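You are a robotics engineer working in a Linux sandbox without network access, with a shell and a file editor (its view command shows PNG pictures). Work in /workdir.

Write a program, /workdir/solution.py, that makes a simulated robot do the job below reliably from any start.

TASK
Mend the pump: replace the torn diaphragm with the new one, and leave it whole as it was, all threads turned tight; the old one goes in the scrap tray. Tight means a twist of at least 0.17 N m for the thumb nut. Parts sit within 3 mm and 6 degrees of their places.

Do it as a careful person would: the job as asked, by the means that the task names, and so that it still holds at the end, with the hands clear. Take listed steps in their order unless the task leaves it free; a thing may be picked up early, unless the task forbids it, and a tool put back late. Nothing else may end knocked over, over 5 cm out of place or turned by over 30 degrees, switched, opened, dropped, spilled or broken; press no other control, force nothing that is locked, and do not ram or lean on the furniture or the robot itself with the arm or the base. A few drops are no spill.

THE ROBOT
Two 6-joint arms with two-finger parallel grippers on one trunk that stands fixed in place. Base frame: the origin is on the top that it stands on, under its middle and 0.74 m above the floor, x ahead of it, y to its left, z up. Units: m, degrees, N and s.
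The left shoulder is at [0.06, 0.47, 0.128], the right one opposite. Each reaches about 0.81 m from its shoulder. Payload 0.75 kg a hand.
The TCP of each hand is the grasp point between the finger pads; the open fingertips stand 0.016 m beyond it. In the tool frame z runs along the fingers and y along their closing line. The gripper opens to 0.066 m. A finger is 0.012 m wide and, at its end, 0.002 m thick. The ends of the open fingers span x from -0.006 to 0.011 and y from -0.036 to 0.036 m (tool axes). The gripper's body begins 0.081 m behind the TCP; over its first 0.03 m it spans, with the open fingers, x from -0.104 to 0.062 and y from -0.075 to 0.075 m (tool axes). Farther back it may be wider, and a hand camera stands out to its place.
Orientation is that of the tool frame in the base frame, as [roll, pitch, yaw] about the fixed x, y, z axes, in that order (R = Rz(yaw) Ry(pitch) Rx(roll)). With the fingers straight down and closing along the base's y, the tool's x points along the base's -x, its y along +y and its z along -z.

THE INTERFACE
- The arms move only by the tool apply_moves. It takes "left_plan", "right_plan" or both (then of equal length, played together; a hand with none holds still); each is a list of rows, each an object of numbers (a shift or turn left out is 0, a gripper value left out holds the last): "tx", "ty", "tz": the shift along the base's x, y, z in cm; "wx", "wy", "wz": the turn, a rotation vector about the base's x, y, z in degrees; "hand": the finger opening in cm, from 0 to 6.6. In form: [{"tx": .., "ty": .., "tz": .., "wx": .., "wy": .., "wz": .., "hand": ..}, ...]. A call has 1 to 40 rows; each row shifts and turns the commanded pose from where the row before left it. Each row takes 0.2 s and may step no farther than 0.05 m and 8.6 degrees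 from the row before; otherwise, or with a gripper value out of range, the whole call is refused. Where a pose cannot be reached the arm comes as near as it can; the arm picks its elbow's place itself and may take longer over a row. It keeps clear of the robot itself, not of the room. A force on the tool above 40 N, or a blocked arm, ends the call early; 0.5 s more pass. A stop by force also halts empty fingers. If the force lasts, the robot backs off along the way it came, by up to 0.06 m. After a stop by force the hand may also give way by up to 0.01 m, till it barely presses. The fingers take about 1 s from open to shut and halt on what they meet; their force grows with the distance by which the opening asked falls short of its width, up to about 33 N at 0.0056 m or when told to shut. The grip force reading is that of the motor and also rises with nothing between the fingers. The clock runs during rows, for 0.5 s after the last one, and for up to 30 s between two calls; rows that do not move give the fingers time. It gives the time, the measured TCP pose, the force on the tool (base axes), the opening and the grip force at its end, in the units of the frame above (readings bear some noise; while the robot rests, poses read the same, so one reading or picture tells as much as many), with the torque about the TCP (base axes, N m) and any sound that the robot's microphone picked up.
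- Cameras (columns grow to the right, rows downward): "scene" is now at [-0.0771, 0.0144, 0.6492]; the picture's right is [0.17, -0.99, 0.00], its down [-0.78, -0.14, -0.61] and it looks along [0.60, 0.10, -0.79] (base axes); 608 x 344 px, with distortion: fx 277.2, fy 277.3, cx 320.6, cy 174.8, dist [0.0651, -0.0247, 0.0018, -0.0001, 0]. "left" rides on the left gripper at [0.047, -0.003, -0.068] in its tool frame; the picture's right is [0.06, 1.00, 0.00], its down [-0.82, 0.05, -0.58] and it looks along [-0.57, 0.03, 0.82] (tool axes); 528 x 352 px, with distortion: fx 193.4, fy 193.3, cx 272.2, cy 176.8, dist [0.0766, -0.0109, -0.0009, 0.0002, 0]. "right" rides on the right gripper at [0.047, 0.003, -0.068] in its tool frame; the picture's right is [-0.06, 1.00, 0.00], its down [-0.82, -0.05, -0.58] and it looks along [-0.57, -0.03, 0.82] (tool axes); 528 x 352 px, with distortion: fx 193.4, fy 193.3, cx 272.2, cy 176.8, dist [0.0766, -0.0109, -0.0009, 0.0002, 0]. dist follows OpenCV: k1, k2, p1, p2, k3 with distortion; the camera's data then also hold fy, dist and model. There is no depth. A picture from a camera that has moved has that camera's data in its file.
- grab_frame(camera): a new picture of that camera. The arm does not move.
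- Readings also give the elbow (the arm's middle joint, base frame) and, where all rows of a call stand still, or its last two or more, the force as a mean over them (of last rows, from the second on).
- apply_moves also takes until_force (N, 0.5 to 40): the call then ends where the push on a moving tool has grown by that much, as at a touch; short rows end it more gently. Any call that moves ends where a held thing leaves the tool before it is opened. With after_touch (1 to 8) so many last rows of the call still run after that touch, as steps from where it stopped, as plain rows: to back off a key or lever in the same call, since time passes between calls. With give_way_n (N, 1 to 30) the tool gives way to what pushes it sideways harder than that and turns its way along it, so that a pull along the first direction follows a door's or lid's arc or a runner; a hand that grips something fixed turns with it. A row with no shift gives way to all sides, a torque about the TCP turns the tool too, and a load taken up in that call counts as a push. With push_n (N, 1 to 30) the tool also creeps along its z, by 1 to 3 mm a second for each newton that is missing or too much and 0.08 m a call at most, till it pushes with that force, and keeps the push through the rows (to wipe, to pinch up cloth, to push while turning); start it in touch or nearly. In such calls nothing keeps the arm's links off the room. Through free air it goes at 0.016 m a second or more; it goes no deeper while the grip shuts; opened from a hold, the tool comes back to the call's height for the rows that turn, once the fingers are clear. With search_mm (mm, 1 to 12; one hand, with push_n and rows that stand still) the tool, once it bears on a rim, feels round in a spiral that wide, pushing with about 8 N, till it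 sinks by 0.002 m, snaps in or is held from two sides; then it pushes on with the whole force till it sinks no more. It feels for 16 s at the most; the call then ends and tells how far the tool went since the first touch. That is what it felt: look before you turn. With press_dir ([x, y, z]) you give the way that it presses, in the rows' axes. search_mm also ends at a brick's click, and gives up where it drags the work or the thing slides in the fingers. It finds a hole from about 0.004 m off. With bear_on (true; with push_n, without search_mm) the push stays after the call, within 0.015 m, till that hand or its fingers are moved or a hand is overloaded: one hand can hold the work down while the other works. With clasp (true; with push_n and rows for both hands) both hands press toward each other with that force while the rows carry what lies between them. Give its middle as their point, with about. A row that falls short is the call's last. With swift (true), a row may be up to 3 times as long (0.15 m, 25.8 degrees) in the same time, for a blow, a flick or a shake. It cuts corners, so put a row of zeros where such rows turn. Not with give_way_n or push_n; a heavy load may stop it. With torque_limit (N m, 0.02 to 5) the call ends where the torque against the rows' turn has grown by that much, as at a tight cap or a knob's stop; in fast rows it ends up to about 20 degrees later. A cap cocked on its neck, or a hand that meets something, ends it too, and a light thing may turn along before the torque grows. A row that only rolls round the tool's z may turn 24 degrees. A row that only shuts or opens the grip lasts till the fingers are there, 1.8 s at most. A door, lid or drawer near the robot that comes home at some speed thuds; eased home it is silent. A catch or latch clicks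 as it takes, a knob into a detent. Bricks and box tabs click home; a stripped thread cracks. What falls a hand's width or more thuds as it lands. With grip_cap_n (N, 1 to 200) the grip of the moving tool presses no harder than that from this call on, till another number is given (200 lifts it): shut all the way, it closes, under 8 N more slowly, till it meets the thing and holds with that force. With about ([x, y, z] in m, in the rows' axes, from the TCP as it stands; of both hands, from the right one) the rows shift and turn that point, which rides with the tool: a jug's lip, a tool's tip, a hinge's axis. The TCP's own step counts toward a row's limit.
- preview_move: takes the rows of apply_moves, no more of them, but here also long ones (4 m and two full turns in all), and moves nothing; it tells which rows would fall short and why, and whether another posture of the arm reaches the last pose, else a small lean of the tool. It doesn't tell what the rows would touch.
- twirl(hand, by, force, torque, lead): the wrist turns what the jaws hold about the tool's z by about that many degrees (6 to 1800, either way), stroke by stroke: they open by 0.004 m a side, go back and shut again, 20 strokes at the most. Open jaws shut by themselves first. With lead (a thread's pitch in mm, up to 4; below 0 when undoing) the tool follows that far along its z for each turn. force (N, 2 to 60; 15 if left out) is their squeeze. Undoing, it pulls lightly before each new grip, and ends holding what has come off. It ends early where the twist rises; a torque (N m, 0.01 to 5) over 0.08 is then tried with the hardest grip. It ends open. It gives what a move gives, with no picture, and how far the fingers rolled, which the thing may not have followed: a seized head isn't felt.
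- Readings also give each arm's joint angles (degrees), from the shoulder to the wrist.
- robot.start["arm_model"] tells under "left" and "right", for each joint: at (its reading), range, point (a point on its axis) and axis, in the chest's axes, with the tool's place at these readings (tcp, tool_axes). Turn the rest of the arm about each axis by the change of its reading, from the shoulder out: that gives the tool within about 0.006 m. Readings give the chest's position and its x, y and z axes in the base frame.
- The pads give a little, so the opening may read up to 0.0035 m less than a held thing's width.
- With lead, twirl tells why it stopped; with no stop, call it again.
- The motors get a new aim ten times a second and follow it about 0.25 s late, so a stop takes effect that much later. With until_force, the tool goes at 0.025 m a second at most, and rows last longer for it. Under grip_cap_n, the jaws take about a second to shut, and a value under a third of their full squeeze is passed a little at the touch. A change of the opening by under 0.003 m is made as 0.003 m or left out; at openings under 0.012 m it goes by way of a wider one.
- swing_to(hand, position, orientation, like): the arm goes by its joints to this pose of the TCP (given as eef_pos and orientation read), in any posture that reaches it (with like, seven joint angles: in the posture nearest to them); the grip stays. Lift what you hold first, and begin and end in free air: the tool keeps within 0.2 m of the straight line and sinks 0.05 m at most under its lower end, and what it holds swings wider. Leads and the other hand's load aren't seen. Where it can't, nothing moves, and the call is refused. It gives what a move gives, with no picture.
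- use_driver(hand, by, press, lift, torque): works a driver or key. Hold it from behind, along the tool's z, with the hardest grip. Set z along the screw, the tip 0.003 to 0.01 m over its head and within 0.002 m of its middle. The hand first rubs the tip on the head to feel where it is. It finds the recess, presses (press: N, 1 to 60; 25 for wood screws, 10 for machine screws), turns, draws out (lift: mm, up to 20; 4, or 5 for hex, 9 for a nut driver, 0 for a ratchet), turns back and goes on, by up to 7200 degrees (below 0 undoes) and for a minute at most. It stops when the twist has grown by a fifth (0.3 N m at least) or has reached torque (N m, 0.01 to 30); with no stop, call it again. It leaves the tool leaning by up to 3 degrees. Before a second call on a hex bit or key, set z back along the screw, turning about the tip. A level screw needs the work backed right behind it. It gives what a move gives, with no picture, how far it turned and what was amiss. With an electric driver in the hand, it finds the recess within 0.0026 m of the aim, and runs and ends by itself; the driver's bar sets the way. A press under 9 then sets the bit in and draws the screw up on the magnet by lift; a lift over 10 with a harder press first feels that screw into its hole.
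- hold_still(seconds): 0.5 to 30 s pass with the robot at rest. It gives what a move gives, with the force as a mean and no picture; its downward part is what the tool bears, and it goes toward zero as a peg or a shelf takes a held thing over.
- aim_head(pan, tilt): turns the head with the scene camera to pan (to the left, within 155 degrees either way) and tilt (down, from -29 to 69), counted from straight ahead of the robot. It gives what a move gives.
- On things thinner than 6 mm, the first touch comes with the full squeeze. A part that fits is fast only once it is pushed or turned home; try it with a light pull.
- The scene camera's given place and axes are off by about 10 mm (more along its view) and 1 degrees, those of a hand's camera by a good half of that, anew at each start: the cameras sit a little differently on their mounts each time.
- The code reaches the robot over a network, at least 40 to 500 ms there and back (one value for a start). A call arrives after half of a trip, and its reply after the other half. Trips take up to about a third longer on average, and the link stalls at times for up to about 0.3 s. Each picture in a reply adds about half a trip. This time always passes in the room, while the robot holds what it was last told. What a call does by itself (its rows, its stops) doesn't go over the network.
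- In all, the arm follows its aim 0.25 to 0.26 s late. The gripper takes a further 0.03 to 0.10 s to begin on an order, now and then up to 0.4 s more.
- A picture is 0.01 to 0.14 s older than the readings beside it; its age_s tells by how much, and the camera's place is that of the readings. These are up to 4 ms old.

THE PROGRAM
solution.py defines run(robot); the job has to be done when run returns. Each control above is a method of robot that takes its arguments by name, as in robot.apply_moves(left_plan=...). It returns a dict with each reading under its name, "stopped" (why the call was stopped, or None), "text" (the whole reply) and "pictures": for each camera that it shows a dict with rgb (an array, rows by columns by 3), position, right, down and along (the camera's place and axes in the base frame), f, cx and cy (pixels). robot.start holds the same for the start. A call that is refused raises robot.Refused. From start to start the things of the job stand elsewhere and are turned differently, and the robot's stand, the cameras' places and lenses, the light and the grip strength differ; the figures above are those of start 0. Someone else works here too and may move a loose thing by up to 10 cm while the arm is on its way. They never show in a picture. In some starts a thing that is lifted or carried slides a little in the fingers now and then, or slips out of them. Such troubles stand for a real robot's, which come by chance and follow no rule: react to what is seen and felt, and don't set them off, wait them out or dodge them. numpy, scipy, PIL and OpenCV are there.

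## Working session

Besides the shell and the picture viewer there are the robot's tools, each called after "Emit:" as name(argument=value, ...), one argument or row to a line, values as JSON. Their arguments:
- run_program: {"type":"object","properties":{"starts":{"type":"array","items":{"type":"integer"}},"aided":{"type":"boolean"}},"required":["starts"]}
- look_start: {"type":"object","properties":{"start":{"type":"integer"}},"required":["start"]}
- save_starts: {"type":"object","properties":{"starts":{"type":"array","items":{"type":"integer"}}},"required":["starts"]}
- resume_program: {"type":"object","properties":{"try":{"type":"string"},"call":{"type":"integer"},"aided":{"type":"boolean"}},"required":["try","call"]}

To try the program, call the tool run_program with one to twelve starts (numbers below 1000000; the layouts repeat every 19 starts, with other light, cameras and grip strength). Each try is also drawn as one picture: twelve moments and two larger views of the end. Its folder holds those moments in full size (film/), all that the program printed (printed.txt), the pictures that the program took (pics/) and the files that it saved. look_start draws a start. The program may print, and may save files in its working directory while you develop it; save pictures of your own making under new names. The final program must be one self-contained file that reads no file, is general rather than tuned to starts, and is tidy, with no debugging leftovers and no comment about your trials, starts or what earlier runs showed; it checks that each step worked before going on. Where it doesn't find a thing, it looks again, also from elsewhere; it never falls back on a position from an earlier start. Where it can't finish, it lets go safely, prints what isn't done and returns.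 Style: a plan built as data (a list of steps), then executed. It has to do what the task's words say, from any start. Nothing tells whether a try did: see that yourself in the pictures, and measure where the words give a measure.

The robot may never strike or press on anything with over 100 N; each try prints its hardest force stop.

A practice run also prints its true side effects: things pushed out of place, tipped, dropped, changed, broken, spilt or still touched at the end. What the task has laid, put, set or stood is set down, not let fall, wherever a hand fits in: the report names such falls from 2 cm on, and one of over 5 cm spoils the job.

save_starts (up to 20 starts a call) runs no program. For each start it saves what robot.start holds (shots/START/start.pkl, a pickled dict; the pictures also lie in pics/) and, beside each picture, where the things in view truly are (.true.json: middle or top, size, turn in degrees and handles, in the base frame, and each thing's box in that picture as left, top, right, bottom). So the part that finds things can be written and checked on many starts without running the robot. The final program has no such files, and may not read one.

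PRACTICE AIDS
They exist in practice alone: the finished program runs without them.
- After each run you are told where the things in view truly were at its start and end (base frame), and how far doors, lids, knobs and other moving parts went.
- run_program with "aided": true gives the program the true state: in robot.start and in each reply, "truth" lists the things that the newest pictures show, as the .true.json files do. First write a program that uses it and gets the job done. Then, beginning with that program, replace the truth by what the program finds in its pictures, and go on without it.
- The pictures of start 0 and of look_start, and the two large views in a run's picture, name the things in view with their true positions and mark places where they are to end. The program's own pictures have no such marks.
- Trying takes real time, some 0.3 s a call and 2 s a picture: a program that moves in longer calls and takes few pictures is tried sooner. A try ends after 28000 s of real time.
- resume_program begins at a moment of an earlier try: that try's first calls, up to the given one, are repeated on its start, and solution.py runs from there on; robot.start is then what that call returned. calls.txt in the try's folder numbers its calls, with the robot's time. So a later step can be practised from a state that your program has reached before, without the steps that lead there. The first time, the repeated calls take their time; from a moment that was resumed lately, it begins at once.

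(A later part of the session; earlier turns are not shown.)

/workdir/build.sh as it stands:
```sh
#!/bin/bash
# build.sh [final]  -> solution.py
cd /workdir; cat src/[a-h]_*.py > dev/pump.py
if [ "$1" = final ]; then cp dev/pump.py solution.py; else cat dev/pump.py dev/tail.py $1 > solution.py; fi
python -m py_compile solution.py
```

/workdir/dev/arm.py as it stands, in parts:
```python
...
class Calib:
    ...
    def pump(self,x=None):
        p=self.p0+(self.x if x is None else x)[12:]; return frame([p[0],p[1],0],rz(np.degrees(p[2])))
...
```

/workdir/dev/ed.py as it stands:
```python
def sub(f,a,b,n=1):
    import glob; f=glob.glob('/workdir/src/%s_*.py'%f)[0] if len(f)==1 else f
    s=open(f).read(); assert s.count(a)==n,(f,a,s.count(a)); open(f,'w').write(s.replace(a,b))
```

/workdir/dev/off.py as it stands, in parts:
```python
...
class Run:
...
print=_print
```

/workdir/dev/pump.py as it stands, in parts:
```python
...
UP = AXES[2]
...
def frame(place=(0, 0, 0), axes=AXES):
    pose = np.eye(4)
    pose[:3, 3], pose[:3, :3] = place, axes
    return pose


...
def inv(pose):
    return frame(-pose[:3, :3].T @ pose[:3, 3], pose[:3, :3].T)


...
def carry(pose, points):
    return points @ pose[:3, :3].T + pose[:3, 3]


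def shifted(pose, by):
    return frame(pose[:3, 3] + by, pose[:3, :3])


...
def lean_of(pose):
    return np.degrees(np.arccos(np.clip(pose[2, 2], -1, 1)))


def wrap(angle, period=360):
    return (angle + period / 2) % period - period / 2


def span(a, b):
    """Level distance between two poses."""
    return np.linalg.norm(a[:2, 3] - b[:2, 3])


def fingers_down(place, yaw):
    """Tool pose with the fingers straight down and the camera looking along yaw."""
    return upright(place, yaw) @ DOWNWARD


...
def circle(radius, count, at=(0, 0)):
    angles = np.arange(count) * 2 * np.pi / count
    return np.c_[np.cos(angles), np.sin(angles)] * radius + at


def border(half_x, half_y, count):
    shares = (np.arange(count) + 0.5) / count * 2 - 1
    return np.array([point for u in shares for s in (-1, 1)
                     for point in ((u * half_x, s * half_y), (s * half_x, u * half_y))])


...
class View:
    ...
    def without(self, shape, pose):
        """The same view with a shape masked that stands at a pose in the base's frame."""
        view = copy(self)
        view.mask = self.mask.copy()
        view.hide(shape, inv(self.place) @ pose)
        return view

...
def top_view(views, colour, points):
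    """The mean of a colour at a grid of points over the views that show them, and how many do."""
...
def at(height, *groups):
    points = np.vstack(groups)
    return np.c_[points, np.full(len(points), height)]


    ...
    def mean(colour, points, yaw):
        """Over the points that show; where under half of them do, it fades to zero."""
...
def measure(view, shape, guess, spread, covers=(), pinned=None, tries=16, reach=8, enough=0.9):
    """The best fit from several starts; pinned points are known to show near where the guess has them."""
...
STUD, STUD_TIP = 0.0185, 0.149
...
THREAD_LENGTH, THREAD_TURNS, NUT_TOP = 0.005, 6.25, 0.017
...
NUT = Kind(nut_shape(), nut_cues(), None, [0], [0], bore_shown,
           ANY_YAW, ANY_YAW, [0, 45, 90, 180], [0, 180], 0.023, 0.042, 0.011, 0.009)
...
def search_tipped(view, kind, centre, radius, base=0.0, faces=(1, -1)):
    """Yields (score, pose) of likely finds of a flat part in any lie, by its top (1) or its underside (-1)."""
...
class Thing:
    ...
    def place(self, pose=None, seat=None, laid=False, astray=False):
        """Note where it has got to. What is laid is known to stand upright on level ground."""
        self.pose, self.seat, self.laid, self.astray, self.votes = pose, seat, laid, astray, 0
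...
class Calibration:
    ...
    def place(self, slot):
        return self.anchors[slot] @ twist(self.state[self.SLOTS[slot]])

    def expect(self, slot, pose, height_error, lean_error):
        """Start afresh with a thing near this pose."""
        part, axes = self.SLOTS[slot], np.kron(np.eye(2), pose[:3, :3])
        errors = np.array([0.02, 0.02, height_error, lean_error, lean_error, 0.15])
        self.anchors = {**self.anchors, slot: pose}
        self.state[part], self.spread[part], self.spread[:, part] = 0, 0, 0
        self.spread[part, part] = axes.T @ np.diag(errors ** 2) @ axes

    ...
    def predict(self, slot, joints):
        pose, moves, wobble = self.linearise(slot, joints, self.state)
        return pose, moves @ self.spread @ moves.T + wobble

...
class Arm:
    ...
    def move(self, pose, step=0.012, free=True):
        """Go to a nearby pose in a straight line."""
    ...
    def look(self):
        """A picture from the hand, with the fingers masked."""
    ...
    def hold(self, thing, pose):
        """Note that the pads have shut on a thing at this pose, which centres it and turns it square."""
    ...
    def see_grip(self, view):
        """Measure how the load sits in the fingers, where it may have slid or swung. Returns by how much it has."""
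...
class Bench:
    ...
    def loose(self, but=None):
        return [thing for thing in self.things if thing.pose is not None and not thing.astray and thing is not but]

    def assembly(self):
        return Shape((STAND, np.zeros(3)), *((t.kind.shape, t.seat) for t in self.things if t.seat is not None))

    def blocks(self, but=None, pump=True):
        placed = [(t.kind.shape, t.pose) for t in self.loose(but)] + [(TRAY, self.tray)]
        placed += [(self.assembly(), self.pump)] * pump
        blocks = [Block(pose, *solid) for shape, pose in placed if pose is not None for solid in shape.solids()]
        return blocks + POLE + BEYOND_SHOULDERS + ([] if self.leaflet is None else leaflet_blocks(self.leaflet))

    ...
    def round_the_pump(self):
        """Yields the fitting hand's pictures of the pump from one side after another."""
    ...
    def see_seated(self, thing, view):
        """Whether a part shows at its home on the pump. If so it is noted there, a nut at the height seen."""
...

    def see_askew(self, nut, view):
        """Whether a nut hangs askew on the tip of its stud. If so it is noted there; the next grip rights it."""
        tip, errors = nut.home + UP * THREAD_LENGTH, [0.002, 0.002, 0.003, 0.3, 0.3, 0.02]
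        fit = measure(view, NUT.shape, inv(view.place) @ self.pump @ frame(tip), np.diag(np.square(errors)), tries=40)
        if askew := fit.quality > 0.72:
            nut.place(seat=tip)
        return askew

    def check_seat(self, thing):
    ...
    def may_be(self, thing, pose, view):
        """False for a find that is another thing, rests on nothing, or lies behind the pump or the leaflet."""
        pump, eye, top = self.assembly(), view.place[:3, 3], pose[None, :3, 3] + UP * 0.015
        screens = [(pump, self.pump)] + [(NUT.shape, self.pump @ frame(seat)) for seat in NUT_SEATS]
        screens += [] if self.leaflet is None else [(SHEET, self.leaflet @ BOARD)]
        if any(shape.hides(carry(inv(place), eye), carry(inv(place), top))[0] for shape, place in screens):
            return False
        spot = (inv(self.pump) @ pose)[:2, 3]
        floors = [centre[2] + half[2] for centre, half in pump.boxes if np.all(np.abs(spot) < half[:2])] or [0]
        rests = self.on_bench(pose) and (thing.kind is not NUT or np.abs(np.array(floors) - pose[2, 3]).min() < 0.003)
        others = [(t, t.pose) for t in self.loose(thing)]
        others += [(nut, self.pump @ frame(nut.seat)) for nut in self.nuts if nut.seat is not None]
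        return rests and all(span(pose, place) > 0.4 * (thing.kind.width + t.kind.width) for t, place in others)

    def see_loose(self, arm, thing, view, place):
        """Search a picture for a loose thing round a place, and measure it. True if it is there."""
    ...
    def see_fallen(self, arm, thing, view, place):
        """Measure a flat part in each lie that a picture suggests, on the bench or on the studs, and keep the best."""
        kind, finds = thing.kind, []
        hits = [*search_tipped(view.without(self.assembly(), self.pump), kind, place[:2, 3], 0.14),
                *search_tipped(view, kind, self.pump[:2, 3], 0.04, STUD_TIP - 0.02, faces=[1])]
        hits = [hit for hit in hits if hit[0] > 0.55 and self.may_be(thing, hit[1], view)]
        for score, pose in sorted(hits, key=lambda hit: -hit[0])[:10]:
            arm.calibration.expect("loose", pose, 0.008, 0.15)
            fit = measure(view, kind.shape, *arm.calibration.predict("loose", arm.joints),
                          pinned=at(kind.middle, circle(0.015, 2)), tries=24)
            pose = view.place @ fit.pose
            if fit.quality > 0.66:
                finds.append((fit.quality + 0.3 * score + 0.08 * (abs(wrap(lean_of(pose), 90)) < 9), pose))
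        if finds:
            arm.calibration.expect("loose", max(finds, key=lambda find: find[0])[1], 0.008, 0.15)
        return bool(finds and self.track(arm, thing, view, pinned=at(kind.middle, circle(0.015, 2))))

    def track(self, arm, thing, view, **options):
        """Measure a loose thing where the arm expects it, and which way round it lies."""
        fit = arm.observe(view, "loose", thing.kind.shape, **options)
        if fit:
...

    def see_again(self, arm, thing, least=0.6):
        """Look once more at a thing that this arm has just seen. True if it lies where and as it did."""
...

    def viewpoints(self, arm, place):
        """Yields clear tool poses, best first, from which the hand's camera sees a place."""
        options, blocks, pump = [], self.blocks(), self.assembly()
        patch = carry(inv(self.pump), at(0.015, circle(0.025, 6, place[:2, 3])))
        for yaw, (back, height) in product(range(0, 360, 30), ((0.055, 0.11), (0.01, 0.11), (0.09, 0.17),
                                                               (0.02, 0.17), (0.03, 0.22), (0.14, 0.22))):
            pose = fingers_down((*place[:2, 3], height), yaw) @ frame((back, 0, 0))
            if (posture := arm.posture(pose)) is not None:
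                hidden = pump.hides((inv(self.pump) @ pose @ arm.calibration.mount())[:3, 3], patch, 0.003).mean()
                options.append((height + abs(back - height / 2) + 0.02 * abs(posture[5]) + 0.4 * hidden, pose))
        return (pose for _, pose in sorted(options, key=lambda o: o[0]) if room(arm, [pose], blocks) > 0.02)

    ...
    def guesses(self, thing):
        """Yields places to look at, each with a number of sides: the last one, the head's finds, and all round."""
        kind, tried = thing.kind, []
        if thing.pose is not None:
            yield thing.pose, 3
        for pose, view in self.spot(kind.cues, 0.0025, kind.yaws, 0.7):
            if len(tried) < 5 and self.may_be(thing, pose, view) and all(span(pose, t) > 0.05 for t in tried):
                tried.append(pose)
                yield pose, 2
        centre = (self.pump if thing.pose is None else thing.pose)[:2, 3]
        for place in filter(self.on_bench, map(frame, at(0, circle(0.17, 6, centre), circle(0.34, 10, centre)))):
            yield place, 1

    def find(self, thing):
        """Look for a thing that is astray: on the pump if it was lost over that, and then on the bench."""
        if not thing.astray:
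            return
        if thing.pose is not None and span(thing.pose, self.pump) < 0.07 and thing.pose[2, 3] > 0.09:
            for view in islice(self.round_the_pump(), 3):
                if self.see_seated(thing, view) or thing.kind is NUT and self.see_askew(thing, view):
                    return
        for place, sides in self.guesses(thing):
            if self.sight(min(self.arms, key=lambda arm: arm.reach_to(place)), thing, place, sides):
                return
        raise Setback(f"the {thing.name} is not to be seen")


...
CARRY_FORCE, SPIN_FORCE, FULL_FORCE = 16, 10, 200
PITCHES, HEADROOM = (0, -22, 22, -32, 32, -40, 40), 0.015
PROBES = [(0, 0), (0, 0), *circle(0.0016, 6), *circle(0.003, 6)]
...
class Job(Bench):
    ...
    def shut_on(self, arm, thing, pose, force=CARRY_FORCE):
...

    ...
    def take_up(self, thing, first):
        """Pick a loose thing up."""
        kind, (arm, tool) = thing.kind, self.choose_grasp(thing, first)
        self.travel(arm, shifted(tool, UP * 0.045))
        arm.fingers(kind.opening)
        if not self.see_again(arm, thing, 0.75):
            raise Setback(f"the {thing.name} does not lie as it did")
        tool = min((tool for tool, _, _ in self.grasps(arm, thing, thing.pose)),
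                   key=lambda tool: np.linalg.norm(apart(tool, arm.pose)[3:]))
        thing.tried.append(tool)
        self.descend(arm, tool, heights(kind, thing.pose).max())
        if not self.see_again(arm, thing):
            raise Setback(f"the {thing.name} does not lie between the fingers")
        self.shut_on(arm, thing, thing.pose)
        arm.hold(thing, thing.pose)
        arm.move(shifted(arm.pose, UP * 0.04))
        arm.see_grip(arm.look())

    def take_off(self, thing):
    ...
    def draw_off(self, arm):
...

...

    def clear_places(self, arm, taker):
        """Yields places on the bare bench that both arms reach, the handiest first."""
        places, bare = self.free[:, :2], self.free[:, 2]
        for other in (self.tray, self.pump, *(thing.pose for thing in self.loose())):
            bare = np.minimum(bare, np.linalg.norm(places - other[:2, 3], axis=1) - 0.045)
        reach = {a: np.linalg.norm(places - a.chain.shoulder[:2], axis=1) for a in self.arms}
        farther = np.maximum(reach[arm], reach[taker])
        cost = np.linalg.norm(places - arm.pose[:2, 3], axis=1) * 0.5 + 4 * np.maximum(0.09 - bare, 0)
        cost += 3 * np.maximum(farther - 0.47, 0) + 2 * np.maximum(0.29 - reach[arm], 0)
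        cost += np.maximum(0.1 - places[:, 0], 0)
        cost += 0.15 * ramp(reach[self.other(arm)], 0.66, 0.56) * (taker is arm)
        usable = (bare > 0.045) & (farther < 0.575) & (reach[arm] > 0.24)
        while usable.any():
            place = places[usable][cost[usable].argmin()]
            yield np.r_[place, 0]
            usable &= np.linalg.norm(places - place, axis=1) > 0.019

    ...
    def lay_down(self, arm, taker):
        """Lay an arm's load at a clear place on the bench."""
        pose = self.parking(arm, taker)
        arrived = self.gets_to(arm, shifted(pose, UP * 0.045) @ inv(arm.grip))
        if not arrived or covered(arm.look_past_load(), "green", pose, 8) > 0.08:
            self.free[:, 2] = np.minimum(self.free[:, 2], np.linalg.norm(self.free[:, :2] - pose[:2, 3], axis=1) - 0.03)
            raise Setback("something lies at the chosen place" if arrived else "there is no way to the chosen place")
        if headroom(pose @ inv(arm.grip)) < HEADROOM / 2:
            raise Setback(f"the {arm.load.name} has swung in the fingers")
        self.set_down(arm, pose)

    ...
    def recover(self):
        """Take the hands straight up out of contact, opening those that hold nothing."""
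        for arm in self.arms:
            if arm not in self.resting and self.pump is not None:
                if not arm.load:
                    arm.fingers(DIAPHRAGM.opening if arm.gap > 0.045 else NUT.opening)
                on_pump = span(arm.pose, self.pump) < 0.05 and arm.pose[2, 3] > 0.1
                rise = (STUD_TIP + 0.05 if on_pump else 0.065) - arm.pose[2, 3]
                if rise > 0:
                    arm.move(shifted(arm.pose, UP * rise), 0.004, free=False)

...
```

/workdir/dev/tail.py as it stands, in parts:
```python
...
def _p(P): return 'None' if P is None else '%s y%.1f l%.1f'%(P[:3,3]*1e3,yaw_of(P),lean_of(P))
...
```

View /workdir/pics/a.png

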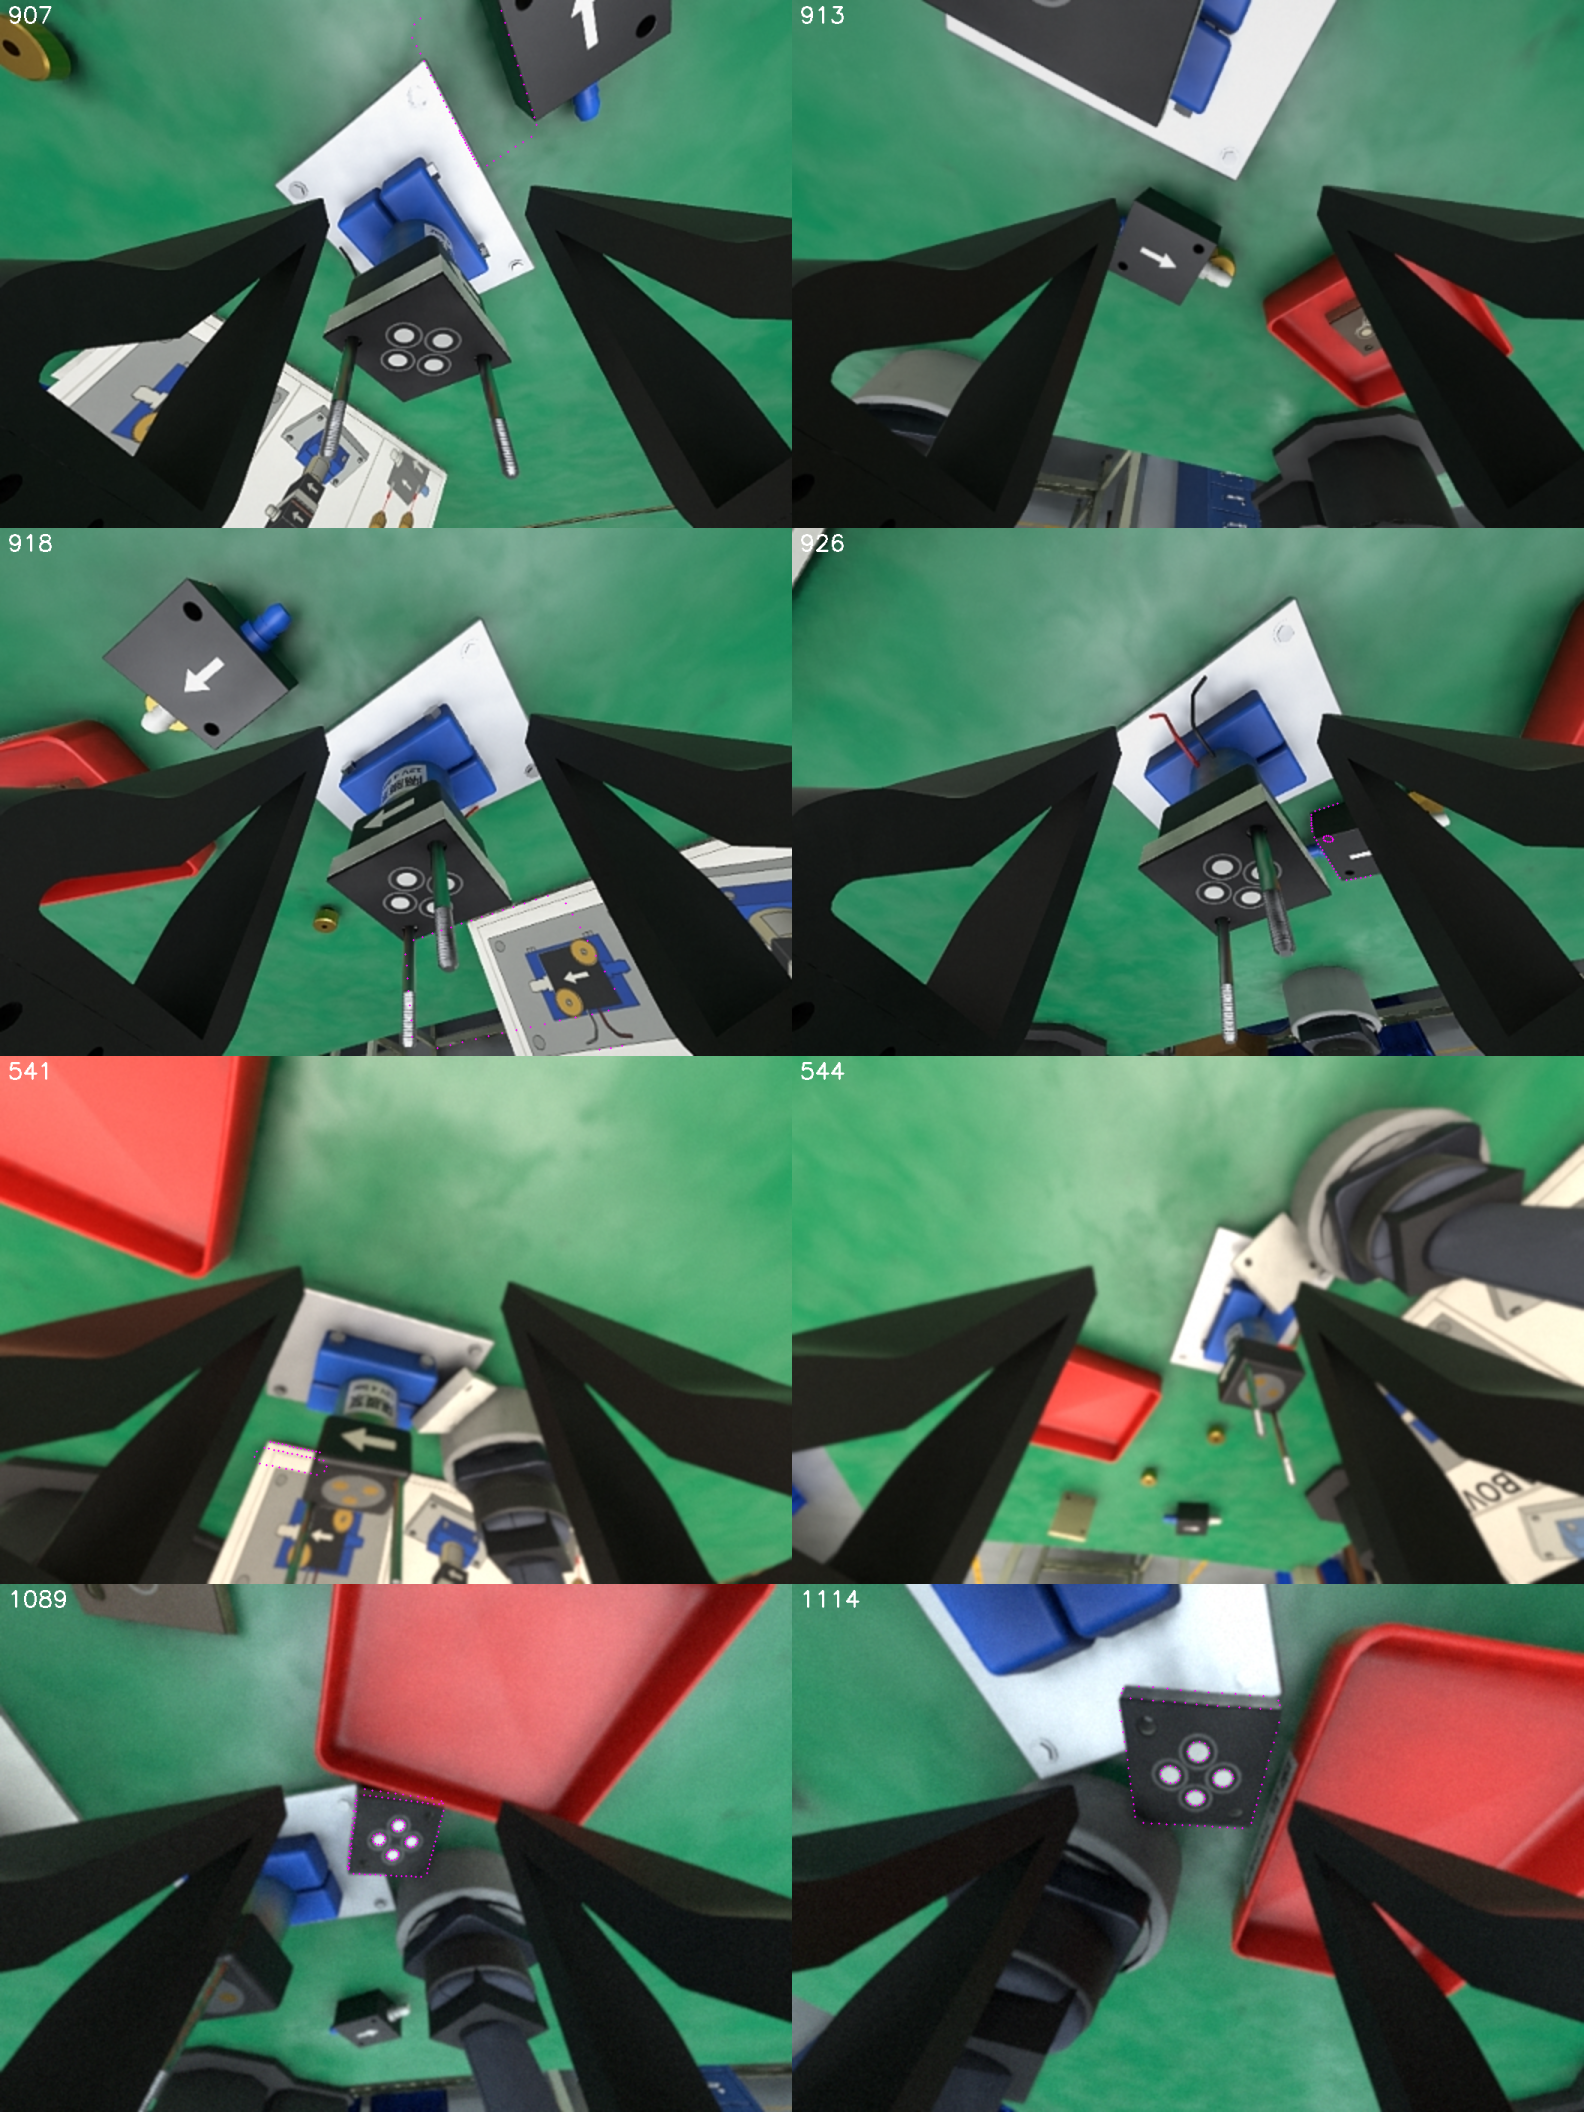

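```bash
cd /workdir/dev; cp -r ../src ../src_054; python - <<'E'
from ed import sub
sub('g','''        others = [(t, t.pose) for t in self.loose(thing)]
        others += [(nut, self.pump @ frame(nut.seat)) for nut in self.nuts if nut.seat is not None]
        return rests and all(span(pose, place) > 0.4 * (thing.kind.width + t.kind.width) for t, place in others)
''','''        others = [(t, t.pose) for t in self.loose(thing)]
        others += [(nut, self.pump @ frame(nut.seat)) for nut in self.nuts if nut.seat is not None]
        return rests and all(span(pose, place) > 0.4 * (thing.kind.width + t.kind.width) for t, place in others
                             if thing.kind is NUT or thing.kind is t.kind)
''')
sub('g','''        """Measure a flat part in each lie that a picture suggests, on the bench or on the studs, and keep the best."""
        kind, finds = thing.kind, []
        hits = [*search_tipped(view.without(self.assembly(), self.pump), kind, place[:2, 3], 0.14),
                *search_tipped(view, kind, self.pump[:2, 3], 0.04, STUD_TIP - 0.02, faces=[1])]
        hits = [hit for hit in hits if hit[0] > 0.55 and self.may_be(thing, hit[1], view)]
        for score, pose in sorted(hits, key=lambda hit: -hit[0])[:10]:
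            arm.calibration.expect("loose", pose, 0.008, 0.15)
            fit = measure(view, kind.shape, *arm.calibration.predict("loose", arm.joints),
                          pinned=at(kind.middle, circle(0.015, 2)), tries=24)
            pose = view.place @ fit.pose
            if fit.quality > 0.66:
                finds.append((fit.quality + 0.3 * score + 0.08 * (abs(wrap(lean_of(pose), 90)) < 9), pose))
        if finds:
            arm.calibration.expect("loose", max(finds, key=lambda find: find[0])[1], 0.008, 0.15)
        return bool(finds and self.track(arm, thing, view, pinned=at(kind.middle, circle(0.015, 2))))
''','''        """Measure a flat part in each lie that a picture suggests, on the studs or on the bench, and keep the best."""
        kind, pinned, finds = thing.kind, at(thing.kind.middle, circle(0.015, 2)), []
        if self.over_pump(place):
            hits = search_tipped(view, kind, self.pump[:2, 3], 0.04, STUD_TIP - 0.02, faces=[1])
        else:
            hits = search_tipped(view.without(self.assembly(), self.pump), kind, place[:2, 3], 0.14)
            hits = (hit for hit in hits if self.may_be(thing, hit[1], view))
        for score, pose in sorted((hit for hit in hits if hit[0] > 0.55), key=lambda hit: -hit[0])[:10]:
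            arm.calibration.expect("loose", pose, 0.008, 0.15)
            fit = measure(view, kind.shape, *arm.calibration.predict("loose", arm.joints), pinned=pinned, tries=24)
            pose = view.place @ fit.pose
            ground, shown = top_view([view], "ground", carry(pose, at(kind.middle, border(0.018, 0.018, 5)))[None])
            if fit.quality > 0.75 and np.mean(shown - ground) > 0.75:
                finds.append((fit.quality + 0.3 * score + 0.08 * (abs(wrap(lean_of(pose), 90)) < 9), pose))
        if finds:
            arm.calibration.expect("loose", max(finds, key=lambda find: find[0])[1], 0.008, 0.15)
        return bool(finds and self.track(arm, thing, view, pinned=pinned))
''')
sub('g','''    def blocks(self, but=None, pump=True):''','''    def over_pump(self, pose):
        return span(pose, self.pump) < 0.07 and pose[2, 3] > 0.09

    def blocks(self, but=None, pump=True):''')
sub('g','''        patch = carry(inv(self.pump), at(0.015, circle(0.025, 6, place[:2, 3])))
''','''        patch = carry(inv(self.pump), at(0.015, circle(0.025, 6)) + place[:3, 3])
''')
sub('g','''            pose = fingers_down((*place[:2, 3], height), yaw) @ frame((back, 0, 0))
            if (posture''','''            pose = fingers_down(place[:3, 3] + UP * height, yaw) @ frame((back, 0, 0))
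            if (posture''')
sub('g','''            yield thing.pose, 3
''','''            yield frame(thing.pose[:3, 3] * (1, 1, 0)), 3
''')
sub('g','''        if thing.pose is not None and span(thing.pose, self.pump) < 0.07 and thing.pose[2, 3] > 0.09:
            for view in islice(self.round_the_pump(), 3):
                if self.see_seated(thing, view) or thing.kind is NUT and self.see_askew(thing, view):
                    return
''','''        if thing.pose is not None and self.over_pump(thing.pose):
            for view in islice(self.round_the_pump(), 3):
                if self.see_seated(thing, view) or self.see_askew(thing, view):
                    return
''')
sub('g','''    def see_askew(self, nut, view):
        """Whether a nut hangs askew on the tip of its stud. If so it is noted there; the next grip rights it."""
        tip, errors = nut.home + UP * THREAD_LENGTH, [0.002, 0.002, 0.003, 0.3, 0.3, 0.02]
        fit = measure(view, NUT.shape, inv(view.place) @ self.pump @ frame(tip), np.diag(np.square(errors)), tries=40)
        if askew := fit.quality > 0.72:
            nut.place(seat=tip)
        return askew
''','''    def see_askew(self, thing, view):
        """Whether a part hangs askew on a stud. A nut is then noted as on its thread; the next grip rights it."""
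        if thing.kind is not NUT:
            return self.see_fallen(self.fitter, thing, view, thing.pose)
        tip, errors = thing.home + UP * THREAD_LENGTH, [0.002, 0.002, 0.003, 0.3, 0.3, 0.02]
        fit = measure(view, NUT.shape, inv(view.place) @ self.pump @ frame(tip), np.diag(np.square(errors)), tries=40)
        if askew := fit.quality > 0.72:
            thing.place(seat=tip)
        return askew
''')
sub('g','''        self.shut_on(arm, thing, thing.pose)
        arm.hold(thing, thing.pose)
        arm.move(shifted(arm.pose, UP * 0.04))
        arm.see_grip(arm.look())
''','''        self.shut_on(arm, thing, pose := thing.pose)
        arm.hold(thing, pose)
        if arm is not first:
            self.shun(pose, 0.025)
        if self.over_pump(pose):
            self.draw_off(arm)
        else:
            arm.move(shifted(arm.pose, UP * 0.04))
            arm.see_grip(arm.look())
''')
sub('g','''    def clear_places(self, arm, taker):''','''    def shun(self, place, radius):
        """Lay nothing so near to a place from now on."""
        beyond = np.linalg.norm(self.free[:, :2] - place[:2, 3], axis=1) - radius
        self.free[:, 2] = np.minimum(self.free[:, 2], beyond + ELBOW_ROOM)

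    def clear_places(self, arm, taker):''')
sub('g','''        usable = (bare > 0.045) &''','''        usable = (bare > ELBOW_ROOM) &''')
sub('g','''            self.free[:, 2] = np.minimum(self.free[:, 2], np.linalg.norm(self.free[:, :2] - pose[:2, 3], axis=1) - 0.03)
''','''            self.shun(pose, 0.075)
''')
sub('g','''PITCHES, HEADROOM = (0, -22, 22, -32, 32, -40, 40), 0.015''','''PITCHES, HEADROOM, ELBOW_ROOM = (0, -22, 22, -32, 32, -40, 40), 0.015, 0.045''')
sub('g','''                on_pump = span(arm.pose, self.pump) < 0.05 and arm.pose[2, 3] > 0.1
                rise = (STUD_TIP + 0.05 if on_pump else 0.065) - arm.pose[2, 3]
''','''                on_pump = span(arm.pose, self.pump) < 0.05 and arm.pose[2, 3] > 0.1
                rise = (STUD_TIP + 0.05 if on_pump else 0.065) - arm.pose[2, 3]
''')
E
cd ..; cat src/[a-h]_*.py > dev/pump.py; grep -n "self.free" src/*.py
```

```text
src/g_job.py:15:        self.fitter = self.pump = self.tray = self.leaflet = self.free = None
src/g_job.py:113:        self.free = np.c_[grid[..., :2].reshape(-1, 2), cv2.distanceTransform(green, cv2.DIST_L2, 5).ravel() * 0.01]
src/g_job.py:190:        outline = cv2.convexHull(self.free[self.free[:, 2] > 0.015, :2].astype(np.float32))
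src/g_job.py:521:        beyond = np.linalg.norm(self.free[:, :2] - place[:2, 3], axis=1) - radius
src/g_job.py:522:        self.free[:, 2] = np.minimum(self.free[:, 2], beyond + ELBOW_ROOM)
src/g_job.py:526:        places, bare = self.free[:, :2], self.free[:, 2]
```

```bash
cd /workdir/dev; cat > t68.py <<'E'
from off import *
from off import _p,_OUT
for s,w,ns in ((607,'new',(504,506,508,549,551,553)),(609,'new',(823,825,827)),(606,'head',(900,902,904,909,913)),(601,'head',(1237,1276)),(600,'torn',(308,310,312,396,430,440))):
  R=Run(f'054_start{s}')
  for n in ns:
    n=min(R.looks,key=lambda k:abs(k-n)); arm,v=R.at(n); job=R.job; t=getattr(job,w); P=t.pose
    if n in (396,430,440): ok=job.track(arm,t,v); print(s,n,ok and ok.quality,_p(t.pose),_OUT[-2:]); continue
    ok=job.see_askew(t,v) if job.over_pump(P) and n not in(909,913) else job.see_loose(arm,t,v,frame(P[:3,3]*(1,1,0)))
    print(s,n,ok,_p(t.pose),[l for l in _OUT if 'fit#' in l][-1:]); _OUT.clear()
E
python t68.py
```

```text
607 504 True [119.5  57.6 143.2] y26.5 l13.9 ['   0       fit#10 q0.99 [-0.2  0.2  0.3  0.5 -0.1  0.2]']
607 506 True [119.2  57.2 143.2] y26.4 l13.3 ['   0       fit#17 q0.98 [-0.1  0.1  0.2  0.2 -0.   0.1]']
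607 508 True [119.3  56.8 143. ] y26.3 l13.3 ['   0       fit#23 q1.00 [ 0.1 -0.   0.1  0.1 -0.6 -0.1]']
607 549 True [120.9  54.6 128.9] y-157.5 l12.0 ['   0       fit#30 q0.97 [ 0.1  0.  -0.   0.3 -1.  -0.2]']
607 551 True [120.7  54.4 128.2] y22.7 l11.5 ['   0       fit#37 q0.96 [-0.  -0.  -0.  -0.3  0.1 -0.1]']
607 553 True [120.4  54.2 128.8] y22.4 l11.8 ['   0       fit#43 q0.98 [ 0.2  0.1 -0.2  0.1 -0.2 -0.1]']
609 823 True [151.8  90.8 143.6] y29.8 l11.2 ['   0       fit#53 q1.00 [ 0.   0.   0.   0.2 -0.2  0.1]']
609 825 True [151.2  91.2 145.3] y-150.2 l11.9 ['   0       fit#60 q0.95 [ 0.1 -0.1  0.2 -0.2 -0.1  0. ]']
609 827 True [151.6  90.8 145.5] y29.9 l11.6 ['   0       fit#65 q0.97 [-0.   0.   0.   0.3 -0.   0. ]']
606 900 False [350.9 -60.  162. ] y-88.7 l0.8 ['   0       fit#70 q0.60 [  9.7  11.5 -27.6   4.1  -2.    1.2]']
606 902 False [350.9 -60.  162. ] y-88.7 l0.8 ['   0       fit#73 q0.54 [-0.9 -0.2 -2.8 -1.9 -0.3 -7.7]']
606 904 False [350.9 -60.  162. ] y-88.7 l0.8 ['   0       fit#75 q0.44 [ 0.4  6.9 -1.4 -5.9 -2.9  5.4]']
606 909 True [ 240.3 -122.6    4.4] y-89.0 l10.8 ['   0       fit#84 q0.94 [ 0.1 -0.1  0.1 -0.1 -0.1 -0. ]']
606 913 True [ 240.5 -122.6    4.7] y-89.1 l10.5 ['   0       fit#95 q0.99 [ 0.2  0.   0.1  0.  -0.5  0.2]']
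601 1237 True [351.7 145.1  12.3] y85.3 l4.9 ['   0       fit#101 q0.91 [ 0.  -0.   0.1 -0.   0.  -0. ]']
601 1276 True [349.7 148.4  15. ] y85.5 l0.4 ['   0       fit#111 q0.96 [ 0.1  0.1  0.1  0.  -0.   0. ]']
600 308 False [174.9  82.3 181.1] y0.3 l0.5 ['   0       fit#115 q0.45 [  6.9  -2.8  -0.4 -14.9  -2.1  17.8]']
600 310 False [174.9  82.3 181.1] y0.3 l0.5 ['   0       fit#117 q0.57 [  8.7   2.5 -18.3  -4.   -4.8  15.4]']
600 312 False [174.9  82.3 181.1] y0.3 l0.5 ['   0       fit#119 q0.40 [ 4.3  0.4 -0.4 -8.2 -8.   1.3]']
600 396 None [494.5 282.8  28.1] y30.0 l96.0 ['   0       fit#120 q0.41 [-0.2 -0.2 -4.   0.3  0.   0. ]', '   0     track torn diaphragm None None']
600 430 0.7608695652173914 [486.5 279.   27.3] y118.8 l89.1 ['   0       fit#121 q0.76 [-0.3 -0.4 -0.5 -0.4 -0.   0.5]', '   0     track torn diaphragm [486.5 279.   27.3] y118.8 l89.1 [0.23, 0.26]']
600 440 0.9574468085106383 [486.4 278.6  27.6] y119.2 l89.3 ['   0       fit#122 q0.96 [-0.1 -0.  -0.2 -0.1  0.   0. ]', '   0     track torn diaphragm [486.4 278.6  27.6] y119.2 l89.3 [0.23, 0.33]']
```

```bash
cd /workdir/dev; python - <<'E'
from ed import sub
sub('g','''        arm.calibration.expect("loose", thing.pose, 0.002, 0.005)
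        self.see_again(arm, thing)''','''        arm.calibration.expect("loose", thing.pose, *((0.002, 0.005) if thing.laid else (0.005, 0.12)))
        self.see_again(arm, thing)''')
E
cd ..; ./build.sh dev/x2.py
```

```text
(no output)
```

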